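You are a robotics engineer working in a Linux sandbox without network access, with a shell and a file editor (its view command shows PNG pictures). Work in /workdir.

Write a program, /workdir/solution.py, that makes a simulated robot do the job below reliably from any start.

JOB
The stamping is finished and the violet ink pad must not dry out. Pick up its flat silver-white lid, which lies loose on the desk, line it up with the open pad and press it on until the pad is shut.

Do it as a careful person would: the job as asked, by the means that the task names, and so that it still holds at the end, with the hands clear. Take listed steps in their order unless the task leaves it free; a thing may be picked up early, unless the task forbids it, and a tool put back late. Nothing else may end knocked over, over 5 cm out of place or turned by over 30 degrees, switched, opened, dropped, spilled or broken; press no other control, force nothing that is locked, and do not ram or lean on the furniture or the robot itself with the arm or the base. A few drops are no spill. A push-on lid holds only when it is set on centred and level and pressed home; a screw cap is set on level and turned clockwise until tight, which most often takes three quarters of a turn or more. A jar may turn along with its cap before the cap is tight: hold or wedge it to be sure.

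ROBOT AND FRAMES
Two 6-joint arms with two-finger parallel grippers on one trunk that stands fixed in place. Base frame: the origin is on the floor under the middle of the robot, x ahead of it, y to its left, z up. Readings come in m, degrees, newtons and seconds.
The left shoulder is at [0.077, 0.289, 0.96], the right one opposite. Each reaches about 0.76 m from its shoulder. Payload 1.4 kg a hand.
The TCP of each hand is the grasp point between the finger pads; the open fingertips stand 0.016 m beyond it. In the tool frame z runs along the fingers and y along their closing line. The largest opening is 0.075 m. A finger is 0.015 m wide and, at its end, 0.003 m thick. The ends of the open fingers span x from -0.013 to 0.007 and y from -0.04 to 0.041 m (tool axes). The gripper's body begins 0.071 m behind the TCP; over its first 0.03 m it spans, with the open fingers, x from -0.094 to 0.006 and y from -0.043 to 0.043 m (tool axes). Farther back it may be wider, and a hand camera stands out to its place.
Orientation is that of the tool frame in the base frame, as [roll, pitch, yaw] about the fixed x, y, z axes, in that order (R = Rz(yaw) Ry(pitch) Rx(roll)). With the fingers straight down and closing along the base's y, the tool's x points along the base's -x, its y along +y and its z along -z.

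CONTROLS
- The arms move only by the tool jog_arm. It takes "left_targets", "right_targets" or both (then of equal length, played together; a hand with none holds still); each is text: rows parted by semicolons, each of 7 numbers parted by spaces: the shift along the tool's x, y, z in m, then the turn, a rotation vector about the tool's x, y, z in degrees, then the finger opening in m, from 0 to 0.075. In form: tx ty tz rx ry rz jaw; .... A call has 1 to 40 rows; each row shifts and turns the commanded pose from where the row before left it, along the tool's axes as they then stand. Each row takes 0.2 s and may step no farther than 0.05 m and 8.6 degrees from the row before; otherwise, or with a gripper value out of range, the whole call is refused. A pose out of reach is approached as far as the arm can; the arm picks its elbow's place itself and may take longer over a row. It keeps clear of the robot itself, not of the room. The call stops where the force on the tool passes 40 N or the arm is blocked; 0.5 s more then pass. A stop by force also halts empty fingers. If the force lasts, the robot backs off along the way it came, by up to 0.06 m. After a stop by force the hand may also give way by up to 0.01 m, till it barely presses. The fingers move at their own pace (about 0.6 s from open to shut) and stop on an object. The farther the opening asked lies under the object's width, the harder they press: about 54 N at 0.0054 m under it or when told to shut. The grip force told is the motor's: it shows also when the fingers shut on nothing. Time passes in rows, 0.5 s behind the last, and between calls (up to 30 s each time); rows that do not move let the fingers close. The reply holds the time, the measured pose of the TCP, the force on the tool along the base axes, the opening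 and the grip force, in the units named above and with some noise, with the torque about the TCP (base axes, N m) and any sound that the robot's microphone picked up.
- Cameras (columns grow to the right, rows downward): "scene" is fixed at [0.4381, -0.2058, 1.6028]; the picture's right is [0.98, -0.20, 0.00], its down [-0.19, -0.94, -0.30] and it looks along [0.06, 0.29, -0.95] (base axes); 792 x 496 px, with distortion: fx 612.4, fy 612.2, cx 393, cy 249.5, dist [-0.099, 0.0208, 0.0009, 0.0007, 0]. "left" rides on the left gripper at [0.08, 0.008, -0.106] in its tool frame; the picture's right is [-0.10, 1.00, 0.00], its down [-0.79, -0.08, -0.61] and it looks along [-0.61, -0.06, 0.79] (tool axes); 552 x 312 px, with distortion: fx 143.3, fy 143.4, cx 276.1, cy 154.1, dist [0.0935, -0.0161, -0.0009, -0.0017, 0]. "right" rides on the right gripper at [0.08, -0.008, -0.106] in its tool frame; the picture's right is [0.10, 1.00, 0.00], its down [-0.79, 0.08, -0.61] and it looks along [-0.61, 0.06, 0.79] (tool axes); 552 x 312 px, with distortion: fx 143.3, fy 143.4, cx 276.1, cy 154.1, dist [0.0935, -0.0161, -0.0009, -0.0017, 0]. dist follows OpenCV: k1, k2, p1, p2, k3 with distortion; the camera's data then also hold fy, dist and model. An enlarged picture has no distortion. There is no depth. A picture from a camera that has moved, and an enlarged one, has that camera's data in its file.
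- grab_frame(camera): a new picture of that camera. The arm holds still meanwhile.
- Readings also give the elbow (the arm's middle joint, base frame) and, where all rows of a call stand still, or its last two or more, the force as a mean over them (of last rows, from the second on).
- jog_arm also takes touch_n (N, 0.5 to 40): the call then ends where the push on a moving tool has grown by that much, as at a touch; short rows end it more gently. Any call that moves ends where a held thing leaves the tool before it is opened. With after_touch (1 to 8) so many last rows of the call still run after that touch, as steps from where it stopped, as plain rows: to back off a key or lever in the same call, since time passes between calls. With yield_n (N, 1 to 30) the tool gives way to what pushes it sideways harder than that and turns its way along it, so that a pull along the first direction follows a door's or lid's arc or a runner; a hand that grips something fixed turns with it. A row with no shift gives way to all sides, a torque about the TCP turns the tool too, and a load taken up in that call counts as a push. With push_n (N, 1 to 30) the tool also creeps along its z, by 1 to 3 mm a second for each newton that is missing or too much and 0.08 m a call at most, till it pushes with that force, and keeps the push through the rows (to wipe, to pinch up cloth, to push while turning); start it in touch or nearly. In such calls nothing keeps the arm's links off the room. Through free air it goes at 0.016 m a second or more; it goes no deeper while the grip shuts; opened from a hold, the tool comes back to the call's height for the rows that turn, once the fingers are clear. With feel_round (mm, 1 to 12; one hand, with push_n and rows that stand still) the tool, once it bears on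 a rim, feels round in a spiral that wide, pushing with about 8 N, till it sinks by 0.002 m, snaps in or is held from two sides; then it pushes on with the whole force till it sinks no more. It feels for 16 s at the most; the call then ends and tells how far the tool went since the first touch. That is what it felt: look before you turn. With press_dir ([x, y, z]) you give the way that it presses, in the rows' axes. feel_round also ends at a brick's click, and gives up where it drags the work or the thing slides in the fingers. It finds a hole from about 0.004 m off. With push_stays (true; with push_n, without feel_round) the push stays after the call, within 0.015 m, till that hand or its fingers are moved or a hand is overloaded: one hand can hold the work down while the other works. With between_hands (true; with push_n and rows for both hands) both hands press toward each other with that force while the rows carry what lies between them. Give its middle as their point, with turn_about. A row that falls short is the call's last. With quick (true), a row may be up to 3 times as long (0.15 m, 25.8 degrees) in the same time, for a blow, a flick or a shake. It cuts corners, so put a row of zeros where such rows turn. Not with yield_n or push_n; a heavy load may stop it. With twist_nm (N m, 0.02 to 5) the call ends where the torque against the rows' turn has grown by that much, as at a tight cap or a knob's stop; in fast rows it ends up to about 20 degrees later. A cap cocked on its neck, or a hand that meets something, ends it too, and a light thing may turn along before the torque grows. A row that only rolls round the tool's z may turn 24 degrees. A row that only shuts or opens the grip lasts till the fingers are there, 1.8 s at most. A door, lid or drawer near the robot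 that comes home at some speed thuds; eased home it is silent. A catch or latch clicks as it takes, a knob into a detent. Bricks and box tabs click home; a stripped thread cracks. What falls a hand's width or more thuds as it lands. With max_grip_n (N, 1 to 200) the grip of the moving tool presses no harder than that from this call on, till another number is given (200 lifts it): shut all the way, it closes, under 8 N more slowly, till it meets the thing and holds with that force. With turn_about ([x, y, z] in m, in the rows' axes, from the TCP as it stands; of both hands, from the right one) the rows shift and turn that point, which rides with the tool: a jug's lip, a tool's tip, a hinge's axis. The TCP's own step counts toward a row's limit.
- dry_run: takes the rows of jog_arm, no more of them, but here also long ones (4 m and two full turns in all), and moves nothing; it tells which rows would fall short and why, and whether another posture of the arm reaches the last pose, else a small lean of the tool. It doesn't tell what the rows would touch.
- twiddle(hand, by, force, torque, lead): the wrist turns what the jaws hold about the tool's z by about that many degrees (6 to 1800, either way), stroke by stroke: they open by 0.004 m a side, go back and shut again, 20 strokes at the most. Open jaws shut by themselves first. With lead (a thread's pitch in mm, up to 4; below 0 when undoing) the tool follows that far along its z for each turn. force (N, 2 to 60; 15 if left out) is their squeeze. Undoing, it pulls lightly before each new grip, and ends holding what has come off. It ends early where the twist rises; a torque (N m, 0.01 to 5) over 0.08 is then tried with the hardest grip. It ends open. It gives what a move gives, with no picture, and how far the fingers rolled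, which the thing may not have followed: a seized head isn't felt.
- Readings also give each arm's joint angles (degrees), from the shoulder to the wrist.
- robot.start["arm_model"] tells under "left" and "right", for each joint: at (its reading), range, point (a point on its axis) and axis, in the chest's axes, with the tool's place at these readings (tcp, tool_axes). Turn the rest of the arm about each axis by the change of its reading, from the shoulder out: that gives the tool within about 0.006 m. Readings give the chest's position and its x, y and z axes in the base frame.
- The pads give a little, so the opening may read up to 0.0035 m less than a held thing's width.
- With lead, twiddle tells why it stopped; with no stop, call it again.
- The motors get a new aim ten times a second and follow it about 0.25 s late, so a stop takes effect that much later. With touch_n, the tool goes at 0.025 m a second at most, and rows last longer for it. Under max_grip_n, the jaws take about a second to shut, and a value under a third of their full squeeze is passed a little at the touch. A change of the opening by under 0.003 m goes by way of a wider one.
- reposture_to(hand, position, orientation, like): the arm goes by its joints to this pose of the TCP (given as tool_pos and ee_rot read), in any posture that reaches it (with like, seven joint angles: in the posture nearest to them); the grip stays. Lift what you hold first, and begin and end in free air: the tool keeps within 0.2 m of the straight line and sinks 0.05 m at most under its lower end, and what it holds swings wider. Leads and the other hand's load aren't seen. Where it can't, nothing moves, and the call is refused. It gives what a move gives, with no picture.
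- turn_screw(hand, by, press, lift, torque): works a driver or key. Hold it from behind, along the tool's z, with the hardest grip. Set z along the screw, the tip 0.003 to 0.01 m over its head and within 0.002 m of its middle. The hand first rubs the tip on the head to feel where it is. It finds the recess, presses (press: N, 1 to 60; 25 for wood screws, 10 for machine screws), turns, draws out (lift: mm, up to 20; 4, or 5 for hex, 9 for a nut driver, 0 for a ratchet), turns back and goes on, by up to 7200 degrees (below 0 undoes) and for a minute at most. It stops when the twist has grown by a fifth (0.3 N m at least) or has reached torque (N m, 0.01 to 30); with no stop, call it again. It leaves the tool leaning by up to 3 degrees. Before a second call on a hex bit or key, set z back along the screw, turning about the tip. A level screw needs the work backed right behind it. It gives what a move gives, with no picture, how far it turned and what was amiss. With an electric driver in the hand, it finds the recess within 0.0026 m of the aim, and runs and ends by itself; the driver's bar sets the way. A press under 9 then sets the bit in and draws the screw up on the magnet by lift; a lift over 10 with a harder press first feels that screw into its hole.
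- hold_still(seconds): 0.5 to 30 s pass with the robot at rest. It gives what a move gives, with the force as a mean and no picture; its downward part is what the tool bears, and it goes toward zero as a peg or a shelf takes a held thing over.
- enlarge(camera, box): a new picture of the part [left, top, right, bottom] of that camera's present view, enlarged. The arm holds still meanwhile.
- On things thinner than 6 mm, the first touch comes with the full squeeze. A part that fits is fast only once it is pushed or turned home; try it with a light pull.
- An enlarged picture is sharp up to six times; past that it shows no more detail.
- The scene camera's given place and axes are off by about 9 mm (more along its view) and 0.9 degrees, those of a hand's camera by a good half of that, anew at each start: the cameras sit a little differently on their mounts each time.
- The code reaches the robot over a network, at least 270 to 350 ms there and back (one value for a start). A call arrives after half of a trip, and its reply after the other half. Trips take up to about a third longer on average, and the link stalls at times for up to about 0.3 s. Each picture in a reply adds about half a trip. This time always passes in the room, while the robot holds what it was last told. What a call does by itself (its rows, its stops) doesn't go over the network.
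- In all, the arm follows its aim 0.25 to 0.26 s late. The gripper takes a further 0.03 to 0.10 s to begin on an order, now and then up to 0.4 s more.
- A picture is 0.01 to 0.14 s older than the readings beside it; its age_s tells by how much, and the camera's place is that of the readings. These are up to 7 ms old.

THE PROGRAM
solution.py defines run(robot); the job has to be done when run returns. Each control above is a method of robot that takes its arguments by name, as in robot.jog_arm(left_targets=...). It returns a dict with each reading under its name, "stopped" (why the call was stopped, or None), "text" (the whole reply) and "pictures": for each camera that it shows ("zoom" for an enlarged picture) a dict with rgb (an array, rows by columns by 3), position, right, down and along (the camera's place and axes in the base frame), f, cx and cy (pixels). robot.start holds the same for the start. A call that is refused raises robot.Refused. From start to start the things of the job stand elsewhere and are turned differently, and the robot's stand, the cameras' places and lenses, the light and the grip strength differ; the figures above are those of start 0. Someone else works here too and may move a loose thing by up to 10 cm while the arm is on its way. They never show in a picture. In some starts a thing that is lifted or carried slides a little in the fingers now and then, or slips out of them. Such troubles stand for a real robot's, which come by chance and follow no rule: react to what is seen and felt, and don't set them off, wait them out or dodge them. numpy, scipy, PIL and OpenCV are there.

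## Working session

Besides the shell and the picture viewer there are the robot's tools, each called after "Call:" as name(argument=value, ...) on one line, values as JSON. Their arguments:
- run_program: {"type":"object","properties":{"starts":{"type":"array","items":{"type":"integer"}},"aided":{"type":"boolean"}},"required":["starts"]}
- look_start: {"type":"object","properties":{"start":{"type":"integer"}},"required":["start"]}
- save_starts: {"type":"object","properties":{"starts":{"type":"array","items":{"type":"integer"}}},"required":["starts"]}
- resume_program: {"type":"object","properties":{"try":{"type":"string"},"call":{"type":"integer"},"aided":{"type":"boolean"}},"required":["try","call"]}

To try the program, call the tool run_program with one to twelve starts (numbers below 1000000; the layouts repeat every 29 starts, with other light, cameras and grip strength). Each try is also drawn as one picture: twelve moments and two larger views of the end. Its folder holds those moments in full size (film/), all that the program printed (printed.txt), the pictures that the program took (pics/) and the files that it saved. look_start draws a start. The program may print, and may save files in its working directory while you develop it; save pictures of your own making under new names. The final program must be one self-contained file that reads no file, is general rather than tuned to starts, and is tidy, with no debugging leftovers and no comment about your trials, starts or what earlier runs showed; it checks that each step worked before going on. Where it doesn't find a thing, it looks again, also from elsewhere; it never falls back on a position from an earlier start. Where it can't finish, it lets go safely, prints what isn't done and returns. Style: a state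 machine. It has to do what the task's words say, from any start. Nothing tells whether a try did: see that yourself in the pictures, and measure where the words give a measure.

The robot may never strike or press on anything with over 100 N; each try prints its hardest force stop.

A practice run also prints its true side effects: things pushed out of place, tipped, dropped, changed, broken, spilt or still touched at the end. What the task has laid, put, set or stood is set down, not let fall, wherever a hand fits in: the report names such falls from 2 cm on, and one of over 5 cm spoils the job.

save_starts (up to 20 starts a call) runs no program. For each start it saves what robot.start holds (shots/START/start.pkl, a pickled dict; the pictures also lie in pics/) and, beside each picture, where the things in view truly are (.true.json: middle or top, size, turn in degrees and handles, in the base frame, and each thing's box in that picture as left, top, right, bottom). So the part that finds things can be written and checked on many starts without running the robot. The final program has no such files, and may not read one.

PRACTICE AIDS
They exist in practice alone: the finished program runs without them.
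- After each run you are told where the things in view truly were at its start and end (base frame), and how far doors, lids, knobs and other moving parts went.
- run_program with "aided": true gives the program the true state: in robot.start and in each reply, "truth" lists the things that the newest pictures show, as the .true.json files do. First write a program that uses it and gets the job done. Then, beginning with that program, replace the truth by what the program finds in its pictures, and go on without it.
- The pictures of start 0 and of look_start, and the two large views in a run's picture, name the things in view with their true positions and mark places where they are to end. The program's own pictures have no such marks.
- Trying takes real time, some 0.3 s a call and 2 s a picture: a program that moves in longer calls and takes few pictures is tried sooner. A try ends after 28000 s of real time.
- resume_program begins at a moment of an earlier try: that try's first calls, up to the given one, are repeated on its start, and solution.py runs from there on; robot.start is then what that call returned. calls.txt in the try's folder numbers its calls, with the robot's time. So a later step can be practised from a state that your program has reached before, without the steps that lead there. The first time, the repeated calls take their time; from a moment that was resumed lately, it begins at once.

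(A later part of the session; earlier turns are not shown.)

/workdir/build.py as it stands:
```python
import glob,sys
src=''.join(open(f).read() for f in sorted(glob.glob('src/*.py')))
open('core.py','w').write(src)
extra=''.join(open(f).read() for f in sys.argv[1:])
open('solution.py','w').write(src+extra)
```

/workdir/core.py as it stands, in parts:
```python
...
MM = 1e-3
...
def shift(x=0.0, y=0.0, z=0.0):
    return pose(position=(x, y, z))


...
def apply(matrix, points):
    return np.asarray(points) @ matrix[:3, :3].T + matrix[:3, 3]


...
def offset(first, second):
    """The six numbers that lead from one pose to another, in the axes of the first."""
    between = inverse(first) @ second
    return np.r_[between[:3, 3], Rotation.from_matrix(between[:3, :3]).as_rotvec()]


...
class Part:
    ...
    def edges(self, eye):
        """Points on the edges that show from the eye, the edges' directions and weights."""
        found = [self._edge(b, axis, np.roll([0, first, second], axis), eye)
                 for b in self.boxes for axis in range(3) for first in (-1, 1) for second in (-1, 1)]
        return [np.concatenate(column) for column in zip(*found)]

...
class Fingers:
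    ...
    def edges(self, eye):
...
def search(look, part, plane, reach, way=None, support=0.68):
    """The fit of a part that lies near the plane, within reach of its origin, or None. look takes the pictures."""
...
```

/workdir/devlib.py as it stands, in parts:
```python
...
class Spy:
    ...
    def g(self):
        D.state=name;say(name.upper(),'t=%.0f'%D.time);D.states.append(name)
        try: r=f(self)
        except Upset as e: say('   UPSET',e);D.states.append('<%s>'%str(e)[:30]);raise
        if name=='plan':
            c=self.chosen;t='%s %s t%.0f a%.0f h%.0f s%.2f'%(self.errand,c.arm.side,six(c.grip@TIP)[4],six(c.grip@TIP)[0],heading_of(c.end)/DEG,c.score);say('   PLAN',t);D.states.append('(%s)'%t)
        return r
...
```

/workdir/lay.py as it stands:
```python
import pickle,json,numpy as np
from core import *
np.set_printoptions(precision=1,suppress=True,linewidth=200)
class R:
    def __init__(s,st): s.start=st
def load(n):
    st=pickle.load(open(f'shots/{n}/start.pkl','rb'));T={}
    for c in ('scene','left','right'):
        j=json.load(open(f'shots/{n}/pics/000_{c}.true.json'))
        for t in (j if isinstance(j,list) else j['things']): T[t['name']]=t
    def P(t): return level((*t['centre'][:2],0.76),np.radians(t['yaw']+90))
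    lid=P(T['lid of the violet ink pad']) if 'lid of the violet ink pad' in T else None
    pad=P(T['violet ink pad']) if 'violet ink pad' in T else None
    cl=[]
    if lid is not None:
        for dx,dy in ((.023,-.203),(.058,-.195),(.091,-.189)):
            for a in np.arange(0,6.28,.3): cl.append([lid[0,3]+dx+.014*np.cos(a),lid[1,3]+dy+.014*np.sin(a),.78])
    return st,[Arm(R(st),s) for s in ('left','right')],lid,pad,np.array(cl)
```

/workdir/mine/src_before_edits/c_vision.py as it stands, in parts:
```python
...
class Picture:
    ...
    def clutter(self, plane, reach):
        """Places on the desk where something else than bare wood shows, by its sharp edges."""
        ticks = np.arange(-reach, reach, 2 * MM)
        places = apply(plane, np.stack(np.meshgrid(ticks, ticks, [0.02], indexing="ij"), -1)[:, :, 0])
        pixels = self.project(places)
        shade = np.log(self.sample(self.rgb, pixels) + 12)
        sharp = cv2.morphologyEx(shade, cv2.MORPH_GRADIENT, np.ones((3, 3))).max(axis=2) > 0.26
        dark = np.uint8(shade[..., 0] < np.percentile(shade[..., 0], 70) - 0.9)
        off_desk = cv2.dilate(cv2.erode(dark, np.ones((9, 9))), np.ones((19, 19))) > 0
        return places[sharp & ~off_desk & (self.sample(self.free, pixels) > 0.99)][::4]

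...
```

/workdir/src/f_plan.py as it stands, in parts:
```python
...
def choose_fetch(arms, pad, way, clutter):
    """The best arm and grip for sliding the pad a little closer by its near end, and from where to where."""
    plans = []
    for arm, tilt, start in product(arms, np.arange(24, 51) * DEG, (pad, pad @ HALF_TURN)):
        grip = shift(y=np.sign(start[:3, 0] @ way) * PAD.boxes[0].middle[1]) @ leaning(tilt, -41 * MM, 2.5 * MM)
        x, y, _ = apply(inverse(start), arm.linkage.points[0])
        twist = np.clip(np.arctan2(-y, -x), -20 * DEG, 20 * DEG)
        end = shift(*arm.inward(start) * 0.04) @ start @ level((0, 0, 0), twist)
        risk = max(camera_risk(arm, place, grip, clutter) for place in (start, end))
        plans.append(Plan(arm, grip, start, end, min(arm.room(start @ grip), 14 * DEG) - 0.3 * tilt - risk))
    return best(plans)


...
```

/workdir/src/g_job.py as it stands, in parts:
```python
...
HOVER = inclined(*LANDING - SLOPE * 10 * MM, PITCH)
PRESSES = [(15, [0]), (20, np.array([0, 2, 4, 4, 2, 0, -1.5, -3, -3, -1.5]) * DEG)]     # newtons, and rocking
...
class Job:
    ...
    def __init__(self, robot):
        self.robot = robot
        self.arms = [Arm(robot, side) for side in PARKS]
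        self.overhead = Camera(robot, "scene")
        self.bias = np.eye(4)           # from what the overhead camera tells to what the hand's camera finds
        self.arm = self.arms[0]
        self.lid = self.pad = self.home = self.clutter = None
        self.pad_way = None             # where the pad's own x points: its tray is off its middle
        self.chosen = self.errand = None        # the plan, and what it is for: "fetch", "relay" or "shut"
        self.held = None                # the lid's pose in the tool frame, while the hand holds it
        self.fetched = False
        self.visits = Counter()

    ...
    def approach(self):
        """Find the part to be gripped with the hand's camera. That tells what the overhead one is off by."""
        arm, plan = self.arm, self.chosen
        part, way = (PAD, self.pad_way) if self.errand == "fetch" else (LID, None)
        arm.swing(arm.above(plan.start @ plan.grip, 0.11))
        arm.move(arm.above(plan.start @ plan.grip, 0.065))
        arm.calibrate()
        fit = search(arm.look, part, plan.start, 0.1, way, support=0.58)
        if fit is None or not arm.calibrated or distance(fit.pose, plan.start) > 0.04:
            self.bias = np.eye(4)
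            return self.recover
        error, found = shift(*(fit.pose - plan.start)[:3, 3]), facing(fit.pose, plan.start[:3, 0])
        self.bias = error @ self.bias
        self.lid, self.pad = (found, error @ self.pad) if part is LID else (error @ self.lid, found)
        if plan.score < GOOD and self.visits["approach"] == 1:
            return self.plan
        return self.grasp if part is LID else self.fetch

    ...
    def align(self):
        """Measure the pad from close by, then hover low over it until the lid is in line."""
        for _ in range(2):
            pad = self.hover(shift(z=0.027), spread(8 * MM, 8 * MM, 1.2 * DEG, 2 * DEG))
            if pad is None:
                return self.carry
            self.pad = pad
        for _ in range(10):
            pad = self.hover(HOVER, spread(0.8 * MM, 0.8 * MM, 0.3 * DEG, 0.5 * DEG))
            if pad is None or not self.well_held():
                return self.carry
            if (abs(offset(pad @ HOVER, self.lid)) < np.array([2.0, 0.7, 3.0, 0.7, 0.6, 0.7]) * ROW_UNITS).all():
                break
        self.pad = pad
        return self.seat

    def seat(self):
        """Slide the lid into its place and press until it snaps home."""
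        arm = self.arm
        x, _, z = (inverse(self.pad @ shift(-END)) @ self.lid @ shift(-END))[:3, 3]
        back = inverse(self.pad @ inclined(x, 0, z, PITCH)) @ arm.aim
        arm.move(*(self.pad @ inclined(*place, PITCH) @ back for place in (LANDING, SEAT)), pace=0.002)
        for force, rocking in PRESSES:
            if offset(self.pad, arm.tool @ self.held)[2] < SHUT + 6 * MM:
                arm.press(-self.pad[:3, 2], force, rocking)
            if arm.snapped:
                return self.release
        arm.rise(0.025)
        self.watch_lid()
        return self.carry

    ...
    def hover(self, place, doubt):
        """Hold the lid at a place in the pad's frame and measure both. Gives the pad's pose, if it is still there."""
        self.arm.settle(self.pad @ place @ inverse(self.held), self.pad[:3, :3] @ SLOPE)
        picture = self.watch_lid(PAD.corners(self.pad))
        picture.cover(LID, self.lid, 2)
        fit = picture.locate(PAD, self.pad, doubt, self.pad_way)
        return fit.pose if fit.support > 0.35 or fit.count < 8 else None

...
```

```bash
cd /workdir && sed -i "s/V={'old':g>.26,.*/V={t:G(blue)>t for t in (.08,.1,.11,.12,.13,.14)}/" t54.py && python3 t54.py
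```

```text
0.08 stamps min [60 40 25] p10 [62.  42.7 28.8] med [66.5 51.5 41. ] false [30 28 16 15 12 11 10  9  5  4  2  2  1  1  0  0]
0.1 stamps min [55 33 17] p10 [56.9 33.9 19.9] med [61.  44.  35.5] false [7 5 4 1 1 0 0 0 0 0 0 0 0 0 0 0]
0.11 stamps min [53 25 15] p10 [54. 31. 18.] med [60.  40.  33.5] false [3 1 1 0 0 0 0 0 0 0 0 0 0 0 0 0]
0.12 stamps min [50 26 16] p10 [52.9 28.8 18. ] med [60.  37.  31.5] false [3 1 1 0 0 0 0 0 0 0 0 0 0 0 0 0]
0.13 stamps min [51 18 14] p10 [52.  27.7 16.9] med [56.5 34.  29.5] false [2 0 0 0 0 0 0 0 0 0 0 0 0 0 0 0]
0.14 stamps min [49 21 13] p10 [50.  24.7 16.8] med [54.5 31.  26.5] false [0 0 0 0 0 0 0 0 0 0 0 0 0 0 0 0]
20
```

```bash
cd /workdir && cat > t55.py <<'E'
import glob,re,numpy as np
np.set_printoptions(precision=2,suppress=True,linewidth=200)
v=lambda l: np.array([float(x) for x in l.split('[')[1].split(']')[0].split()])
rows=[]
for f in sorted(glob.glob('runs/0[12]*_start*/log.txt')):
    if int(f[5:8])<17: continue
    L=open(f).read().split('\n');pad=None
    for l in L:
        if re.match(r'\s+\d+ pad',l): pad=v(l)
        m=re.search(r'hov\[(.*?)\] T\[(.*?)\].*?down\[(.*?)\] T\[(.*?)\]',l)
        if m:
            h,th,d,td=(np.array([float(x) for x in g.split()]) for g in m.groups())
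            if np.isnan(th).any() or np.isnan(td).any(): continue
            rows.append((pad[3],pad[4],td[1]-th[1],d[1]-h[1],td[1],h[1],th[1]));print(f[5:-8],np.array(rows[-1]),'SNAP' in l)
R=np.array(rows)
for k,n in ((2,'true drift'),(3,'read drift'),(4,'true y at down')):
    A=np.c_[R[:,0],np.ones(len(R))];c=np.linalg.lstsq(A,R[:,k],rcond=None)[0];print(n,c,'sd',R[:,k].std(),'res',(R[:,k]-A@c).std())
E
python3 t55.py
```

```text
017_start13 [-1.2 -1.4  1.   3.3  0.1 -0.5 -0.9] True
017_start22 [ 3.1 -0.3  0.6 -1.4  0.7  0.3  0.1] True
017_start27 [-1.4 -1.2  0.5 -1.2  0.7  0.2  0.2] True
017_start39 [ 0.1  0.4 -1.8  0.7 -0.7  0.1  1.1] True
017_start4 [ 2.2  0.2 -0.1 -1.1 -0.1  0.3  0. ] False
017_start4 [ 2.2  0.3  0.3 -0.8 -0.1  0.  -0.4] False
017_start8 [-0.7 -0.1  0.1 -1.1 -0.9 -0.1 -1. ] True
018_start1 [ 0.2  1.5 -1.7 -2.3 -0.4  0.2  1.3] True
018_start11 [-1.6  1.   1.1 -2.1 -0.1 -0.1 -1.2] True
018_start12 [-2.3  1.6 -0.1 -2.   0.1  0.1  0.2] True
018_start14 [ 0.1 -1.  -0.9 -0.1 -0.5  0.   0.4] True
018_start16 [-2.3 -0.4 -0.2 -3.5 -0.1  0.7  0.1] True
018_start17 [ 3.2 -0.1  0.7  3.7  2.2 -0.2  1.5] False
018_start17 [ 3.6 -1.1  1.8  3.8  2.3  0.1  0.5] False
018_start17 [ 3.7 -1.6  3.5  3.7  4.1  0.   0.6] False
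018_start17 [ 4.3 -1.7  3.4  3.1  5.3 -0.5  1.9] False
018_start17 [ 4.3 -1.7  2.3  3.9  4.4 -0.4  2.1] False
018_start17 [ 2.9 -0.2  2.2  3.7  3.1 -0.   0.9] False
018_start17 [ 4.  -2.1  3.   3.2  3.9  0.1  0.9] False
018_start17 [ 3.6 -2.   1.4  3.4  2.2 -0.5  0.8] True
018_start2 [-1.5 -0.1  0.4 -2.9 -0.3 -0.3 -0.7] True
018_start4 [ 0.3 -0.9 -0.3 -4.8 -0.2 -0.4  0.1] True
018_start5 [ 0.3  1.5 -0.6  1.4 -0.3  0.3  0.3] True
018_start6 [ 1.5 -0.1 -0.3 -1.8  0.4  0.6  0.7] True
018_start9 [-0.6 -0.7 -0.4  0.1  0.3  0.4  0.7] False
018_start9 [-0.4 -0.9 -0.3 -0.1 -0.2 -0.1  0.1] True
021_start14 [-0.2 -1.5  0.7  0.1  0.2 -0.6 -0.5] True
021_start17 [2.9 0.2 1.7 3.4 2.2 0.2 0.5] False
021_start17 [ 5.  -3.5  0.9  2.8  2.3 -0.2  1.4] True
021_start7 [-1.3  0.3 -1.1  1.  -1.8 -0.  -0.7] True
true drift [0.39 0.15] sd 1.3458413312455852 res 1.0320298545072577
read drift [ 0.77 -0.34] sd 2.5453858035450914 res 1.870788591847039
true y at down [0.63 0.25] sd 1.7613631085043198 res 1.058286804280491
```

```bash
cd /workdir && python3 - <<'E'
def sub(path,a,b):
    s=open(path).read();assert s.count(a)==1,(path,a,s.count(a));open(path,'w').write(s.replace(a,b))
p='src/c_vision.py'
sub(p,'''bare wood shows, by its sharp edges."""''','''bare wood shows, by a sharp change of hue."""''')
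sub(p,'''cv2.morphologyEx(shade, cv2.MORPH_GRADIENT, np.ones((3, 3))).max(axis=2) > 0.26''','''cv2.morphologyEx(shade[..., 2] - shade[..., 0], cv2.MORPH_GRADIENT, np.ones((3, 3))) > 0.13''')
p='src/g_job.py'
sub(p,'''        self.bias = error @ self.bias
''','''        self.bias, self.clutter = error @ self.bias, apply(error, self.clutter)
''')
sub(p,'''        self.fetched = False
''','''        self.aside = 0.0                # how far to one side the lid hovers, against a drift on the way down
        self.fetched = False
''')
sub(p,'''        for _ in range(10):
            pad = self.hover(HOVER, spread''','''        place = shift(y=self.aside) @ HOVER
        for _ in range(10):
            pad = self.hover(place, spread''')
sub(p,'''offset(pad @ HOVER, self.lid)''','''offset(pad @ place, self.lid)''')
sub(p,'''        for force, rocking in PRESSES:
''','''        drift = offset(self.pad, arm.tool @ self.held)[1]
        self.aside = 0.0 if self.aside else np.clip(-0.4 * drift, -1.5 * MM, 1.5 * MM)
        for force, rocking in PRESSES:
''')
E
python3 build.py devlib.py
```

```text
(no output)
```

Call:
run_program(starts=[0,29,18,19], aided=true)

```text
start 0: the program ran to its end; ended at 167 s after 78 calls; force stops 0; side effects: none; picture: runs/022_start0/film.png
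truly, at the start (base frame, m): violet ink pad middle [0.657, -0.058, 0.766], turned 33.0 degrees; lid of the violet ink pad middle [0.53, 0.03, 0.766], turned -90.0 degrees; teal smile stamp middle [0.553, -0.173, 0.782], turned -90.0 degrees; pink wink stamp middle [0.588, -0.165, 0.782], turned -50.0 degrees; half stamped sheet middle [0.573, -0.291, 0.76], its own corners [[0.413, -0.205, 0.76], [0.439, -0.414, 0.76], [0.734, -0.377, 0.76], [0.708, -0.169, 0.761]], 100% lying open; cream heart stamp middle [0.621, -0.159, 0.782], turned -100.0 degrees; cover of the cream stamp middle [0.621, -0.159, 0.763], turned -100.0 degrees
truly, at the end (base frame, m): violet ink pad middle [0.634, -0.045, 0.766], turned 53.0 degrees; teal smile stamp middle [0.553, -0.173, 0.782], turned -90.0 degrees; cover of the teal stamp middle [0.553, -0.173, 0.763], turned -90.0 degrees; half stamped sheet middle [0.573, -0.291, 0.76], its own corners [[0.413, -0.205, 0.76], [0.439, -0.414, 0.76], [0.734, -0.377, 0.76], [0.708, -0.169, 0.761]], 100% lying open
The pad is shut.
SP (fetch left t50 a-41 h-38 s-0.35) approach plan (fetch left t48 a-41 h-37 s-0.01) approach fetch SP (shut left t42 a-30 h-37 s0.03) AG CAS <snap> release withdraw t=167

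start 29: the program ran to its end; ended at 159 s after 72 calls; force stops 0; side effects: none; picture: runs/022_start29/film.png
truly, at the start (base frame, m): violet ink pad middle [0.657, -0.058, 0.766], turned 33.0 degrees; teal smile stamp middle [0.553, -0.173, 0.782], turned -90.0 degrees; lid of the violet ink pad middle [0.53, 0.03, 0.766], turned -90.0 degrees; cover of the teal stamp middle [0.553, -0.173, 0.763], turned -90.0 degrees; pink wink stamp middle [0.588, -0.165, 0.782], turned -50.0 degrees; cover of the pink stamp middle [0.588, -0.165, 0.763], turned -50.0 degrees; half stamped sheet middle [0.573, -0.291, 0.76], its own corners [[0.413, -0.205, 0.76], [0.439, -0.414, 0.76], [0.734, -0.377, 0.76], [0.708, -0.169, 0.761]], 100% lying open; cream heart stamp middle [0.621, -0.159, 0.782], turned -100.0 degrees; cover of the cream stamp middle [0.621, -0.159, 0.763], turned -100.0 degrees
truly, at the end (base frame, m): violet ink pad middle [0.637, -0.043, 0.766], turned 52.0 degrees; teal smile stamp middle [0.553, -0.173, 0.782], turned -90.0 degrees; cover of the teal stamp middle [0.553, -0.173, 0.763], turned -90.0 degrees; half stamped sheet middle [0.573, -0.291, 0.76], its own corners [[0.413, -0.205, 0.76], [0.439, -0.414, 0.76], [0.734, -0.377, 0.76], [0.708, -0.169, 0.761]], 100% lying open
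The pad is shut.
SP (fetch left t50 a-41 h-39 s-0.30) approach plan (fetch left t49 a-41 h-37 s-0.01) approach fetch SP (shut left t42 a-30 h-40 s-0.06) AG CAS <snap> release withdraw t=158

start 18: the program ran to its end; ended at 90 s after 43 calls; force stops 0; side effects: none; picture: runs/022_start18/film.png
truly, at the start (base frame, m): violet ink pad middle [0.437, -0.053, 0.766], turned 68.0 degrees; lid of the violet ink pad middle [0.53, 0.08, 0.766], turned -90.0 degrees; teal smile stamp middle [0.553, -0.123, 0.782], turned -90.0 degrees; cover of the teal stamp middle [0.553, -0.123, 0.763], turned -90.0 degrees; pink wink stamp middle [0.588, -0.115, 0.782], turned -50.0 degrees; cover of the pink stamp middle [0.588, -0.115, 0.763], turned -50.0 degrees; half stamped sheet middle [0.573, -0.241, 0.76], its own corners [[0.413, -0.155, 0.76], [0.439, -0.364, 0.76], [0.734, -0.327, 0.76], [0.708, -0.119, 0.761]], 100% lying open; cream heart stamp middle [0.621, -0.109, 0.782], turned -100.0 degrees; cover of the cream stamp middle [0.621, -0.109, 0.763], turned -100.0 degrees
truly, at the end (base frame, m): violet ink pad middle [0.441, -0.056, 0.766], turned 69.0 degrees; lid of the violet ink pad middle [0.442, -0.054, 0.77], turned -112.0 degrees; teal smile stamp middle [0.553, -0.123, 0.782], turned -90.0 degrees; half stamped sheet middle [0.573, -0.241, 0.76], its own corners [[0.413, -0.155, 0.76], [0.439, -0.364, 0.76], [0.734, -0.327, 0.76], [0.708, -0.119, 0.761]], 100% lying open
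The pad is shut.
SP (shut left t30 a-5 h-22 s0.46) AG CAS <snap> release withdraw t=90

start 19: the program ran to its end; ended at 95 s after 45 calls; force stops 0; side effects: none; picture: runs/022_start19/film.png
truly, at the start (base frame, m): violet ink pad middle [0.442, -0.058, 0.766], turned -127.0 degrees; lid of the violet ink pad middle [0.53, 0.08, 0.766], turned -90.0 degrees; teal smile stamp middle [0.553, -0.123, 0.782], turned -90.0 degrees; cover of the teal stamp middle [0.553, -0.123, 0.763], turned -90.0 degrees; pink wink stamp middle [0.588, -0.115, 0.782], turned -50.0 degrees; cover of the pink stamp middle [0.588, -0.115, 0.763], turned -50.0 degrees; half stamped sheet middle [0.573, -0.241, 0.76], its own corners [[0.413, -0.155, 0.76], [0.439, -0.364, 0.76], [0.734, -0.327, 0.76], [0.708, -0.119, 0.761]], 100% lying open; cream heart stamp middle [0.621, -0.109, 0.782], turned -100.0 degrees; cover of the cream stamp middle [0.621, -0.109, 0.763], turned -100.0 degrees
truly, at the end (base frame, m): violet ink pad middle [0.443, -0.06, 0.766], turned -127.0 degrees; lid of the violet ink pad middle [0.441, -0.062, 0.77], turned -127.0 degrees; teal smile stamp middle [0.553, -0.123, 0.782], turned -90.0 degrees; half stamped sheet middle [0.573, -0.241, 0.76], its own corners [[0.413, -0.155, 0.76], [0.439, -0.364, 0.76], [0.734, -0.327, 0.76], [0.708, -0.119, 0.761]], 100% lying open
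The pad is shut.
SP (shut left t30 a-5 h-37 s0.45) AG CAS <snap> release withdraw t=95
```

```bash
cd /workdir && sed -n '1,42p' runs/022_start0/log.txt | cut -c1-170; echo; sed -n '/^FETCH/,/^APPROACH/p' runs/022_start29/log.txt | cut -c1-170; grep -h TRIAL runs/022_start*/log.txt
```

```text
SURVEY t=0
   1 lid [549.3 25.7 768.7 -1.4 -0.1 -0.2] s0.85 n268  vio(657 -58 766 y123 t0)
   2 pad [677.1 -63.3 776.0 0.0 -1.0 -57.7] s0.91 n98  vio(657 -58 766 y123 t0)
PLAN t=4
   PLAN fetch left t50 a-41 h-38 s-0.35
APPROACH t=4
   CAL True [-1.2 5.1 3.0 -0.1 0.0 -0.1]
   3 pad [655.8 -59.9 758.3 -1.6 0.0 -57.5] s0.87 n103 tip [-48.8 3.2 73.6 49.7] vio(657 -58 766 y123 t0) lid(530 30 766 y0 t0)
PLAN t=24
   PLAN fetch left t48 a-41 h-37 s-0.01
APPROACH t=24
   CAL True [-1.2 4.9 3.0 -0.2 0.0 -0.1]
   4 pad [654.8 -58.8 758.4 -1.6 0.2 -57.4] s0.89 n103 tip [-49.3 -9.6 78.2 48.8] vio(657 -58 766 y123 t0) lid(530 30 766 y0 t0)
FETCH t=30
   5 pad [657.1 -55.6 758.5 -1.6 0.2 -57.2] s0.90 n103 tip [-44.8 -11.1 64.2 48.3] vio(657 -58 766 y123 t0) lid(530 30 766 y0 t0)
   6 pad [657.7 -55.5 758.5 -1.6 0.2 -57.2] s0.85 n109 tip [-46.2 -6.7 29.8 48.0] vio(657 -58 766 y123 t0) lid(530 30 766 y0 t0)
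   7 pad [658.6 -56.2 758.6 -1.7 0.1 -57.3] s0.80 n116 tip [-45.3 -5.0 4.0 47.9] vio(657 -58 766 y123 t0) lid(530 30 766 y0 t0)
   8 pad [658.6 -56.2 758.4 -1.8 0.1 -57.3] s0.80 n96 tip [-42.4 -3.0 4.6 48.1] vio(657 -58 766 y123 t0) lid(530 30 766 y0 t0)
   9 pad [658.3 -56.3 758.3 -1.8 0.2 -56.8] s0.80 n119 tip [-42.0 -2.9 3.8 48.1] vio(656 -59 766 y123 t0) lid(530 30 766 y0 t0)
   10 pad [658.1 -56.3 758.6 -1.8 0.2 -56.6] s0.81 n119 tip [-41.4 -2.0 2.7 48.0] vio(656 -59 766 y123 t0) lid(530 30 766 y0 t0)
   FINGERS gap 63.4 room 13 F [9.6 -4.7 -0.4]
   FINGERS gap 75.0 room 38 F [6.1 -2.7 -1.7]
SURVEY t=64
   11 lid [549.3 25.7 768.8 -1.4 -0.1 -0.2] s0.84 n268 tip [-358.0 227.1 218.2 0.0] vio(632 -41 766 y143 t0)
   12 pad [651.5 -45.7 775.4 -0.3 -0.9 -37.4] s0.88 n98 tip [-547.2 -37.7 214.0 -0.3] vio(632 -41 766 y143 t0)
PLAN t=71
   PLAN shut left t42 a-30 h-37 s0.03
APPROACH t=71
   CAL True [-1.1 4.5 2.9 -0.3 -0.0 -0.2]
   13 lid [530.2 28.8 755.6 -0.5 1.8 0.4] s0.80 n242 tip [-33.4 -0.1 81.5 44.0] vio(632 -41 766 y143 t0) lid(530 30 766 y0 t0)
GRASP t=89
   14 lid [531.3 31.1 755.7 -0.5 1.6 0.6] s0.79 n242 tip [-33.6 -3.4 58.2 41.8] vio(632 -41 766 y143 t0) lid(530 30 766 y0 t0)
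   15 lid [532.0 31.1 756.0 -0.6 1.3 0.6] s0.83 n242 tip [-31.0 -0.2 33.4 41.8] vio(632 -41 766 y143 t0) lid(530 30 766 y0 t0)
   16 lid [532.6 30.6 756.0 -0.8 1.1 0.0] s0.76 n215 tip [-31.9 1.5 8.8 41.8] vio(632 -41 766 y143 t0) lid(530 30 766 y0 t0)
   FINGERS gap 58.6 room 65 F [-3.0 2.7 0.4]
   17 lid [533.7 33.0 756.1 -0.8 1.2 -0.3] s0.80 n184 tip [-33.8 0.0 7.9 41.5] 
   18 lid [528.8 36.0 783.2 0.1 2.4 -0.4] s0.76 n184 tip [-33.8 0.0 7.9 41.5] 
CARRY t=111
   19 lid [641.1 -51.4 806.4 0.5 -0.7 -36.3] s0.80 n185 tip [-34.2 0.0 8.1 41.4] 
   20 pad [632.6 -39.2 757.8 -1.6 0.4 -36.9] s0.90 n75 WALL [13.8 -6.5 47.6 2.1 -1.1 0.6] T[12.2 -6.9 49.0 2.0] 
ALIGN t=121
   21 lid [627.7 -35.5 779.3 -1.5 1.4 -36.9] s0.75 n180 tip [-34.3 0.1 8.1 41.4] 

FETCH t=31
   5 pad [659.4 -55.1 756.3 -1.7 0.4 -57.2] s0.79 n103 tip [-43.8 -8.6 61.1 49.3] vio(657 -58 766 y123 t0) lid(530 30 766 y0 t0)
   6 pad [660.2 -55.1 756.4 -1.8 0.4 -57.3] s0.79 n110 tip [-44.0 -3.4 31.0 49.3] vio(657 -58 766 y123 t0) lid(530 30 766 y0 t0)
   7 pad [661.7 -56.4 756.3 -1.7 0.3 -57.2] s0.77 n120 tip [-44.7 -2.9 3.3 48.8] vio(657 -58 766 y123 t0) lid(530 30 766 y0 t0)
   8 pad [661.7 -57.2 756.5 -1.8 0.2 -57.3] s0.76 n116 tip [-42.1 -0.3 1.8 49.0] vio(657 -58 766 y123 t0) lid(530 30 766 y0 t0)
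   FINGERS gap 63.3 room 11 F [-7.3 3.0 1.5]
   FINGERS gap 75.0 room 38 F [6.0 -3.6 -0.8]
SURVEY t=60
   9 lid [550.4 35.1 744.4 0.2 0.1 -1.2] s0.89 n267 tip [-362.4 215.9 233.8 0.2] vio(634 -40 766 y141 t0)
   10 pad [654.7 -36.6 745.9 1.0 0.7 -39.6] s0.86 n98 tip [-546.1 -63.5 228.3 0.2] vio(634 -40 766 y141 t0)
PLAN t=67
   PLAN shut left t42 a-30 h-40 s-0.06
APPROACH t=67
TRIAL tip8.1 | hov[-7.8 -0.5 16.5 0.1 -1.6 0.2] T[-9.8 -0.9 17.0 2.0] F0 p0 | down[4.5 0.3 5.2 -2.3] T[0.4 0.5 6.0 2.0] F-0 p2 | fail[6.8 2.0 5.3 -2.4] T[-0.4 -0.1 6.0 2.0] F1 p5 | down[6.8 2.0 5.3 -2.4] T[-0.4 -0.1 6.0 2.0] F1 p5 | SNAP[6.6 -0.3 4.0 -2.3] T[-0.4 -0.1 4.0 0.0] F-0 p4
TRIAL tip6.9 | hov[-7.2 0.5 15.5 0.2 -1.5 0.1] T[-7.1 -0.8 14.0 2.0] F1 p0 | down[3.2 -0.4 6.6 -2.1] T[0.9 -1.9 6.0 2.0] F1 p2 | SNAP[3.8 -0.9 5.5 -1.7] T[-0.1 0.9 4.0 1.0] F1 p5
TRIAL tip7.9 | hov[-7.8 -0.1 16.0 -0.1 -1.5 -0.2] T[-9.0 -0.7 17.0 2.0] F1 p0 | down[2.2 -0.4 4.8 -1.7] T[0.4 0.1 6.0 2.0] F2 p2 | SNAP[2.7 -1.3 3.1 -1.5] T[-0.4 -0.5 4.0 1.0] F2 p2
TRIAL tip7.8 | hov[-8.2 0.7 13.8 0.1 -1.2 0.2] T[-9.7 0.1 15.0 1.0] F0 p0 | down[5.3 0.1 6.2 -2.0] T[-0.4 -0.1 6.0 2.0] F2 p4 | fail[6.7 -0.8 6.1 -2.1] T[0.3 0.5 6.0 2.0] F3 p4 | down[6.7 -0.8 6.1 -2.1] T[0.3 0.5 6.0 2.0] F3 p4 | SNAP[7.0 -0.3 4.4 -2.4] T[-0.4 -0.1 4.0 0.0] F0 p5
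```

View /workdir/runs/022_start0/film.png

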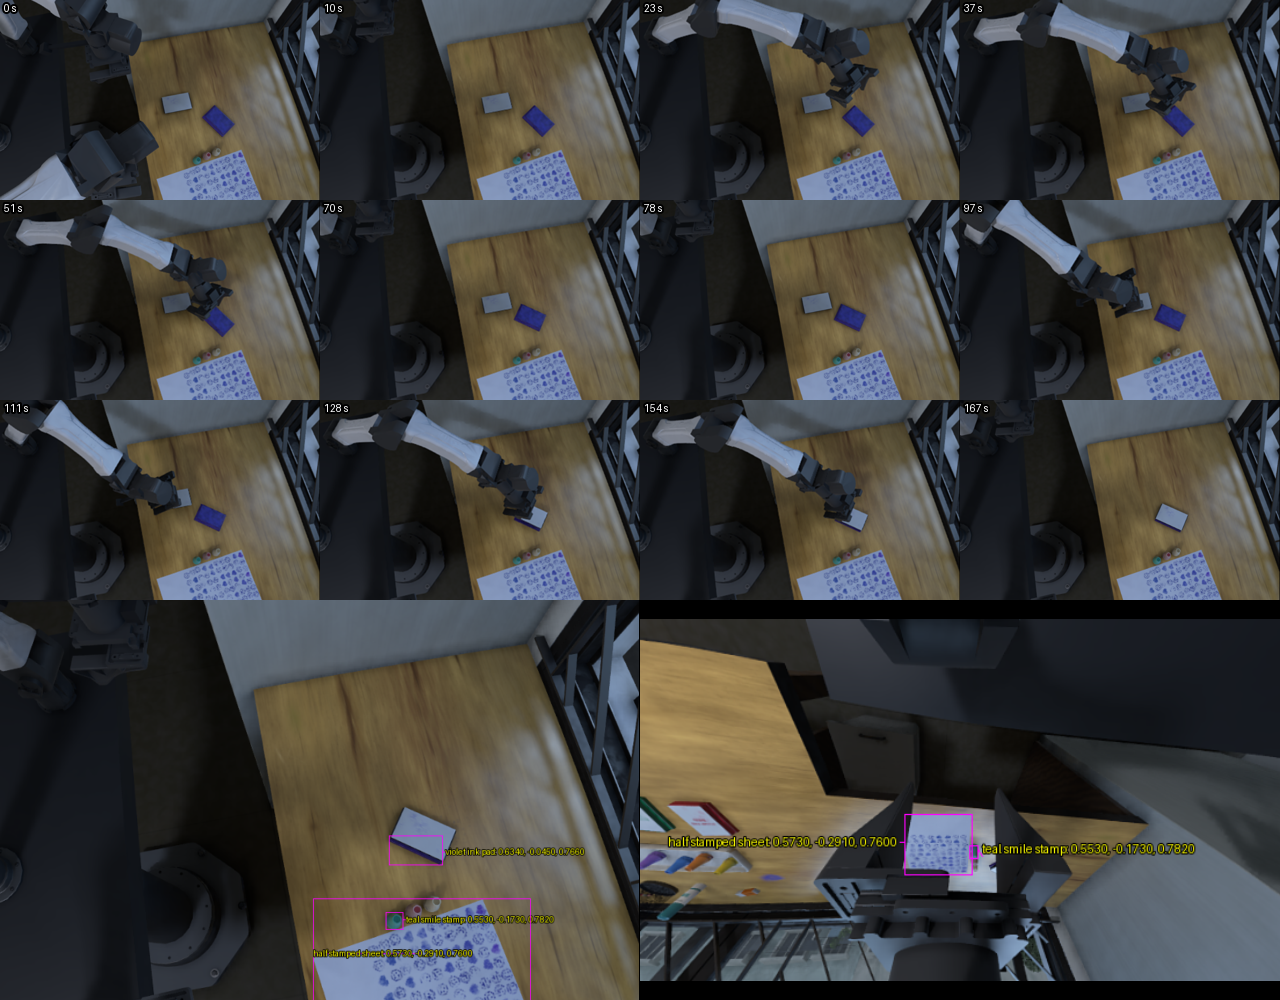

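```bash
cd /workdir && sed -i 's/arm.inward(start) \* 0.04)/arm.inward(start) * 0.045)/' src/f_plan.py && grep -n "0.045" src/f_plan.py && python3 build.py devlib.py
```

```text
63:        end = shift(*arm.inward(start) * 0.045) @ start @ level((0, 0, 0), twist)
```

Call:
run_program(starts=[20,23,24,25,28,32,44,50,51,55,46,38], aided=true)

```text
start 20: the program ran to its end; ended at 132 s after 61 calls; force stops 0; side effects: none; picture: runs/023_start20/film.png
truly, at the start (base frame, m): violet ink pad middle [0.488, -0.058, 0.766], turned 83.0 degrees; lid of the violet ink pad middle [0.53, 0.08, 0.766], turned -90.0 degrees; teal smile stamp middle [0.553, -0.123, 0.782], turned -90.0 degrees; cover of the teal stamp middle [0.553, -0.123, 0.763], turned -90.0 degrees; pink wink stamp middle [0.588, -0.115, 0.782], turned -50.0 degrees; cover of the pink stamp middle [0.588, -0.115, 0.763], turned -50.0 degrees; half stamped sheet middle [0.573, -0.241, 0.76], its own corners [[0.413, -0.155, 0.76], [0.439, -0.364, 0.76], [0.734, -0.327, 0.76], [0.708, -0.119, 0.761]], 100% lying open; cream heart stamp middle [0.621, -0.109, 0.782], turned -100.0 degrees; cover of the cream stamp middle [0.621, -0.109, 0.763], turned -100.0 degrees
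truly, at the end (base frame, m): violet ink pad middle [0.491, -0.061, 0.766], turned 83.0 degrees; lid of the violet ink pad middle [0.491, -0.058, 0.77], turned -97.0 degrees; teal smile stamp middle [0.553, -0.123, 0.782], turned -90.0 degrees; half stamped sheet middle [0.573, -0.241, 0.76], its own corners [[0.413, -0.155, 0.76], [0.439, -0.364, 0.76], [0.734, -0.327, 0.76], [0.708, -0.119, 0.761]], 100% lying open
The pad is shut.
SP (shut left t33 a-5 h-8 s0.44) AG CAS <snap> release withdraw t=132

start 23: the program ran to its end; ended at 176 s after 83 calls; force stops 0; side effects: none; picture: runs/023_start23/film.png
truly, at the start (base frame, m): violet ink pad middle [0.431, -0.07, 0.766], turned -173.0 degrees; lid of the violet ink pad middle [0.53, 0.03, 0.766], turned -90.0 degrees; teal smile stamp middle [0.553, -0.173, 0.782], turned -90.0 degrees; cover of the teal stamp middle [0.553, -0.173, 0.763], turned -90.0 degrees; pink wink stamp middle [0.588, -0.165, 0.782], turned -50.0 degrees; cover of the pink stamp middle [0.588, -0.165, 0.763], turned -50.0 degrees; half stamped sheet middle [0.573, -0.291, 0.76], its own corners [[0.413, -0.205, 0.76], [0.439, -0.414, 0.76], [0.734, -0.377, 0.76], [0.708, -0.169, 0.761]], 100% lying open; cream heart stamp middle [0.621, -0.159, 0.782], turned -100.0 degrees; cover of the cream stamp middle [0.621, -0.159, 0.763], turned -100.0 degrees
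truly, at the end (base frame, m): violet ink pad middle [0.432, -0.069, 0.766], turned -173.0 degrees; lid of the violet ink pad middle [0.43, -0.07, 0.77], turned -172.0 degrees; teal smile stamp middle [0.553, -0.173, 0.782], turned -90.0 degrees; cover of the teal stamp middle [0.553, -0.173, 0.763], turned -90.0 degrees; half stamped sheet middle [0.573, -0.291, 0.76], its own corners [[0.413, -0.205, 0.76], [0.439, -0.414, 0.76], [0.734, -0.377, 0.76], [0.708, -0.169, 0.761]], 100% lying open
The pad is shut.
SP (shut left t33 a-5 h-83 s0.41) approach recover SP (shut left t33 a-5 h-83 s0.41) AG CAS <snap> release withdraw t=176

start 24: the program ran to its end; ended at 111 s after 51 calls; force stops 0; side effects: none; picture: runs/023_start24/film.png
truly, at the start (base frame, m): violet ink pad middle [0.506, -0.087, 0.766], turned -156.0 degrees; teal smile stamp middle [0.603, -0.173, 0.782], turned -90.0 degrees; cover of the teal stamp middle [0.603, -0.173, 0.763], turned -90.0 degrees; pink wink stamp middle [0.638, -0.165, 0.782], turned -50.0 degrees; cover of the pink stamp middle [0.638, -0.165, 0.763], turned -50.0 degrees; half stamped sheet middle [0.623, -0.291, 0.76], its own corners [[0.463, -0.205, 0.76], [0.489, -0.414, 0.76], [0.784, -0.377, 0.76], [0.758, -0.169, 0.761]], 100% lying open; lid of the violet ink pad middle [0.58, 0.03, 0.766], turned -90.0 degrees; cream heart stamp middle [0.671, -0.159, 0.782], turned -100.0 degrees; cover of the cream stamp middle [0.671, -0.159, 0.763], turned -100.0 degrees
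truly, at the end (base frame, m): violet ink pad middle [0.509, -0.088, 0.766], turned -155.0 degrees; lid of the violet ink pad middle [0.506, -0.09, 0.77], turned -155.0 degrees
The pad is shut.
SP (shut left t42 a-5 h-66 s0.36) AG CAS <snap> release withdraw t=110

start 25: the program ran to its end; ended at 410 s after 185 calls; force stops 0; side effects: none; picture: runs/023_start25/film.png
truly, at the start (base frame, m): violet ink pad middle [0.539, -0.027, 0.766], turned -117.0 degrees; lid of the violet ink pad middle [0.53, 0.08, 0.766], turned -90.0 degrees; teal smile stamp middle [0.553, -0.123, 0.782], turned -90.0 degrees; cover of the teal stamp middle [0.553, -0.123, 0.763], turned -90.0 degrees; pink wink stamp middle [0.588, -0.115, 0.782], turned -50.0 degrees; cover of the pink stamp middle [0.588, -0.115, 0.763], turned -50.0 degrees; half stamped sheet middle [0.573, -0.241, 0.76], its own corners [[0.413, -0.155, 0.76], [0.439, -0.364, 0.76], [0.734, -0.327, 0.76], [0.708, -0.119, 0.761]], 100% lying open; cream heart stamp middle [0.621, -0.109, 0.782], turned -100.0 degrees
truly, at the end (base frame, m): violet ink pad middle [0.539, -0.016, 0.766], turned -124.0 degrees; teal smile stamp middle [0.553, -0.123, 0.782], turned -90.0 degrees; half stamped sheet middle [0.573, -0.241, 0.76], its own corners [[0.413, -0.155, 0.76], [0.439, -0.364, 0.76], [0.734, -0.327, 0.76], [0.708, -0.119, 0.761]], 100% lying open
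The pad is shut.
SP (shut left t33 a-5 h-27 s0.43) AG CAS CAS carry put_back SP (shut left t33 a-5 h-30 s0.43) AG CAS CAS carry put_back SP (shut left t33 a-5 h-33 s0.43) AG CAS CAS <snap> release withdraw t=410

start 28: the program ran to its end; ended at 105 s after 48 calls; force stops 0; side effects: none; picture: runs/023_start28/film.png
truly, at the start (base frame, m): violet ink pad middle [0.52, -0.022, 0.766], turned 84.0 degrees; lid of the violet ink pad middle [0.48, 0.08, 0.766], turned -90.0 degrees; half stamped sheet middle [0.523, -0.241, 0.76], its own corners [[0.363, -0.155, 0.76], [0.389, -0.364, 0.76], [0.684, -0.327, 0.76], [0.658, -0.119, 0.761]], 100% lying open; teal smile stamp middle [0.503, -0.123, 0.782], turned -90.0 degrees; cover of the teal stamp middle [0.503, -0.123, 0.763], turned -90.0 degrees; pink wink stamp middle [0.538, -0.115, 0.782], turned -50.0 degrees; lid of the red ink pad middle [0.44, -0.78, 0.77], turned -86.0 degrees; cream heart stamp middle [0.571, -0.109, 0.782], turned -100.0 degrees; red ink pad middle [0.44, -0.778, 0.766], turned -86.0 degrees
truly, at the end (base frame, m): violet ink pad middle [0.523, -0.024, 0.766], turned 82.0 degrees; half stamped sheet middle [0.523, -0.241, 0.76], its own corners [[0.363, -0.155, 0.76], [0.389, -0.364, 0.76], [0.684, -0.327, 0.76], [0.658, -0.119, 0.761]], 100% lying open; teal smile stamp middle [0.503, -0.123, 0.782], turned -90.0 degrees; cover of the teal stamp middle [0.503, -0.123, 0.763], turned -90.0 degrees; pink wink stamp middle [0.538, -0.115, 0.782], turned -50.0 degrees; cover of the pink stamp middle [0.538, -0.115, 0.763], turned -50.0 degrees
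The pad is shut.
SP (shut left t33 a-5 h-6 s0.44) AG CAS <snap> release withdraw t=105

start 32: the program ran to its end; ended at 88 s after 43 calls; force stops 0; side effects: none; picture: runs/023_start32/film.png
truly, at the start (base frame, m): violet ink pad middle [0.377, -0.003, 0.766], turned -90.0 degrees; teal smile stamp middle [0.503, -0.123, 0.782], turned -90.0 degrees; pink wink stamp middle [0.538, -0.115, 0.782], turned -50.0 degrees; lid of the violet ink pad middle [0.48, 0.08, 0.766], turned -90.0 degrees; cream heart stamp middle [0.571, -0.109, 0.782], turned -100.0 degrees; half stamped sheet middle [0.523, -0.241, 0.76], its own corners [[0.363, -0.155, 0.76], [0.389, -0.364, 0.76], [0.684, -0.327, 0.76], [0.658, -0.119, 0.761]], 100% lying open; cover of the cream stamp middle [0.571, -0.109, 0.763], turned -100.0 degrees
truly, at the end (base frame, m): violet ink pad middle [0.379, -0.005, 0.766], turned -90.0 degrees; lid of the violet ink pad middle [0.379, -0.007, 0.77], turned -90.0 degrees; half stamped sheet middle [0.523, -0.241, 0.76], its own corners [[0.363, -0.155, 0.76], [0.389, -0.364, 0.76], [0.684, -0.327, 0.76], [0.658, -0.119, 0.761]], 100% lying open; teal smile stamp middle [0.503, -0.123, 0.782], turned -90.0 degrees; cover of the teal stamp middle [0.503, -0.123, 0.763], turned -90.0 degrees; pink wink stamp middle [0.538, -0.115, 0.782], turned -50.0 degrees; cover of the pink stamp middle [0.538, -0.115, 0.763], turned -50.0 degrees
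The pad is shut.
SP (shut left t30 a-5 h0 s0.46) AG CAS <snap> release withdraw t=88

start 44: the program ran to its end; ended at 565 s after 252 calls; force stops 0; side effects: none; picture: runs/023_start44/film.png
truly, at the start (base frame, m): violet ink pad middle [0.436, -0.056, 0.766], turned -13.0 degrees; lid of the violet ink pad middle [0.48, 0.08, 0.766], turned -90.0 degrees; teal smile stamp middle [0.503, -0.123, 0.782], turned -90.0 degrees; cover of the teal stamp middle [0.503, -0.123, 0.763], turned -90.0 degrees; pink wink stamp middle [0.538, -0.115, 0.782], turned -50.0 degrees; cover of the pink stamp middle [0.538, -0.115, 0.763], turned -50.0 degrees; half stamped sheet middle [0.523, -0.241, 0.76], its own corners [[0.363, -0.155, 0.76], [0.389, -0.364, 0.76], [0.684, -0.327, 0.76], [0.658, -0.119, 0.761]], 100% lying open; cream heart stamp middle [0.571, -0.109, 0.782], turned -100.0 degrees; cover of the cream stamp middle [0.571, -0.109, 0.763], turned -100.0 degrees
truly, at the end (base frame, m): violet ink pad middle [0.434, -0.061, 0.766], turned -14.0 degrees; lid of the violet ink pad middle [0.436, -0.062, 0.77], turned 166.0 degrees; half stamped sheet middle [0.523, -0.241, 0.76], its own corners [[0.363, -0.155, 0.76], [0.389, -0.364, 0.76], [0.684, -0.327, 0.76], [0.658, -0.119, 0.761]], 100% lying open; teal smile stamp middle [0.503, -0.123, 0.782], turned -90.0 degrees; cover of the teal stamp middle [0.503, -0.123, 0.763], turned -90.0 degrees; pink wink stamp middle [0.538, -0.115, 0.782], turned -50.0 degrees; cover of the pink stamp middle [0.538, -0.115, 0.763], turned -50.0 degrees
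The pad is shut.
SP (shut left t33 a-5 h-104 s0.39) AG CAS CAS CAS carry put_back SP (shut left t33 a-5 h-105 s0.41) AG CAS CAS CAS <snap> release withdraw t=564

start 50: the program ran to its end; ended at 149 s after 73 calls; force stops 0; side effects: none; picture: runs/023_start50/film.png
truly, at the start (base frame, m): violet ink pad middle [0.554, -0.016, 0.766], turned -76.0 degrees; teal smile stamp middle [0.553, -0.123, 0.782], turned -90.0 degrees; cover of the teal stamp middle [0.553, -0.123, 0.763], turned -90.0 degrees; pink wink stamp middle [0.588, -0.115, 0.782], turned -50.0 degrees; cover of the pink stamp middle [0.588, -0.115, 0.763], turned -50.0 degrees; half stamped sheet middle [0.573, -0.241, 0.76], its own corners [[0.413, -0.155, 0.76], [0.439, -0.364, 0.76], [0.734, -0.327, 0.76], [0.708, -0.119, 0.761]], 100% lying open; cream heart stamp middle [0.621, -0.109, 0.782], turned -100.0 degrees; lid of the violet ink pad middle [0.53, 0.08, 0.766], turned -90.0 degrees; cover of the cream stamp middle [0.621, -0.109, 0.763], turned -100.0 degrees
truly, at the end (base frame, m): violet ink pad middle [0.557, -0.013, 0.766], turned -75.0 degrees; teal smile stamp middle [0.553, -0.123, 0.782], turned -90.0 degrees; half stamped sheet middle [0.573, -0.241, 0.76], its own corners [[0.413, -0.155, 0.76], [0.439, -0.364, 0.76], [0.734, -0.327, 0.76], [0.708, -0.119, 0.761]], 100% lying open
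The pad is shut.
SP (shut right t36 a-30 h13 s0.05) approach plan (shut right t39 a-18 h13 s-0.04) AG grasp CAS <snap> release withdraw t=148

start 51: the program ran to its end; ended at 108 s after 49 calls; force stops 0; side effects: none; picture: runs/023_start51/film.png
truly, at the start (base frame, m): violet ink pad middle [0.572, -0.029, 0.766], turned 100.0 degrees; lid of the violet ink pad middle [0.58, 0.08, 0.766], turned -90.0 degrees; teal smile stamp middle [0.603, -0.123, 0.782], turned -90.0 degrees; cover of the teal stamp middle [0.603, -0.123, 0.763], turned -90.0 degrees; pink wink stamp middle [0.638, -0.115, 0.782], turned -50.0 degrees; cover of the pink stamp middle [0.638, -0.115, 0.763], turned -50.0 degrees; cream heart stamp middle [0.671, -0.109, 0.782], turned -100.0 degrees; cover of the cream stamp middle [0.671, -0.109, 0.763], turned -100.0 degrees
truly, at the end (base frame, m): violet ink pad middle [0.575, -0.031, 0.766], turned 100.0 degrees
The pad is shut.
SP (shut left t42 a-30 h11 s0.12) approach plan (shut left t42 a-30 h11 s0.12) AG CAS <snap> release withdraw t=108

start 55: the program ran to its end; ended at 135 s after 62 calls; force stops 0; side effects: none; picture: runs/023_start55/film.png
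truly, at the start (base frame, m): violet ink pad middle [0.451, 0.022, 0.766], turned 99.0 degrees; lid of the violet ink pad middle [0.53, 0.13, 0.766], turned -90.0 degrees; teal smile stamp middle [0.553, -0.073, 0.782], turned -90.0 degrees; pink wink stamp middle [0.588, -0.065, 0.782], turned -50.0 degrees; half stamped sheet middle [0.573, -0.191, 0.76], its own corners [[0.413, -0.105, 0.76], [0.439, -0.314, 0.76], [0.734, -0.277, 0.76], [0.708, -0.069, 0.761]], 100% lying open; cream heart stamp middle [0.621, -0.059, 0.782], turned -100.0 degrees
truly, at the end (base frame, m): violet ink pad middle [0.455, 0.019, 0.766], turned 99.0 degrees; lid of the violet ink pad middle [0.455, 0.022, 0.77], turned -81.0 degrees; half stamped sheet middle [0.573, -0.191, 0.76], its own corners [[0.413, -0.105, 0.76], [0.439, -0.314, 0.76], [0.734, -0.277, 0.76], [0.708, -0.069, 0.761]], 100% lying open
The pad is shut.
SP (shut left t30 a-5 h10 s0.46) AG CAS CAS <snap> release withdraw t=135

start 46: the program ran to its end; ended at 108 s after 52 calls; force stops 0; side effects: none; picture: runs/023_start46/film.png
truly, at the start (base frame, m): violet ink pad middle [0.595, -0.026, 0.766], turned -88.0 degrees; teal smile stamp middle [0.503, -0.123, 0.782], turned -90.0 degrees; pink wink stamp middle [0.538, -0.115, 0.782], turned -50.0 degrees; lid of the violet ink pad middle [0.48, 0.08, 0.766], turned -90.0 degrees; cream heart stamp middle [0.571, -0.109, 0.782], turned -100.0 degrees; half stamped sheet middle [0.523, -0.241, 0.76], its own corners [[0.363, -0.155, 0.76], [0.389, -0.364, 0.76], [0.684, -0.327, 0.76], [0.658, -0.119, 0.761]], 100% lying open
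truly, at the end (base frame, m): violet ink pad middle [0.598, -0.022, 0.766], turned -87.0 degrees; half stamped sheet middle [0.523, -0.241, 0.76], its own corners [[0.363, -0.155, 0.76], [0.389, -0.364, 0.76], [0.684, -0.327, 0.76], [0.658, -0.119, 0.761]], 100% lying open; teal smile stamp middle [0.503, -0.123, 0.782], turned -90.0 degrees; cover of the teal stamp middle [0.503, -0.123, 0.763], turned -90.0 degrees; pink wink stamp middle [0.538, -0.115, 0.782], turned -50.0 degrees
The pad is shut.
SP (shut right t42 a-5 h2 s0.38) AG CAS <snap> release withdraw t=108

start 38: the program ran to its end; ended at 219 s after 99 calls; force stops 0; side effects: none; picture: runs/023_start38/film.png
truly, at the start (base frame, m): violet ink pad middle [0.491, 0.008, 0.766], turned 49.0 degrees; lid of the violet ink pad middle [0.53, 0.13, 0.766], turned -90.0 degrees; teal smile stamp middle [0.553, -0.073, 0.782], turned -90.0 degrees; cover of the teal stamp middle [0.553, -0.073, 0.763], turned -90.0 degrees; pink wink stamp middle [0.588, -0.065, 0.782], turned -50.0 degrees; cover of the pink stamp middle [0.588, -0.065, 0.763], turned -50.0 degrees; half stamped sheet middle [0.573, -0.191, 0.76], its own corners [[0.413, -0.105, 0.76], [0.439, -0.314, 0.76], [0.734, -0.277, 0.76], [0.708, -0.069, 0.761]], 100% lying open; cream heart stamp middle [0.621, -0.059, 0.782], turned -100.0 degrees; cover of the cream stamp middle [0.621, -0.059, 0.763], turned -100.0 degrees
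truly, at the end (base frame, m): violet ink pad middle [0.49, 0.001, 0.766], turned 49.0 degrees; lid of the violet ink pad middle [0.492, 0.003, 0.77], turned -131.0 degrees
The pad is shut.
SP (shut left t30 a-5 h-40 s0.45) AG CAS CAS CAS <snap> release withdraw t=219
```

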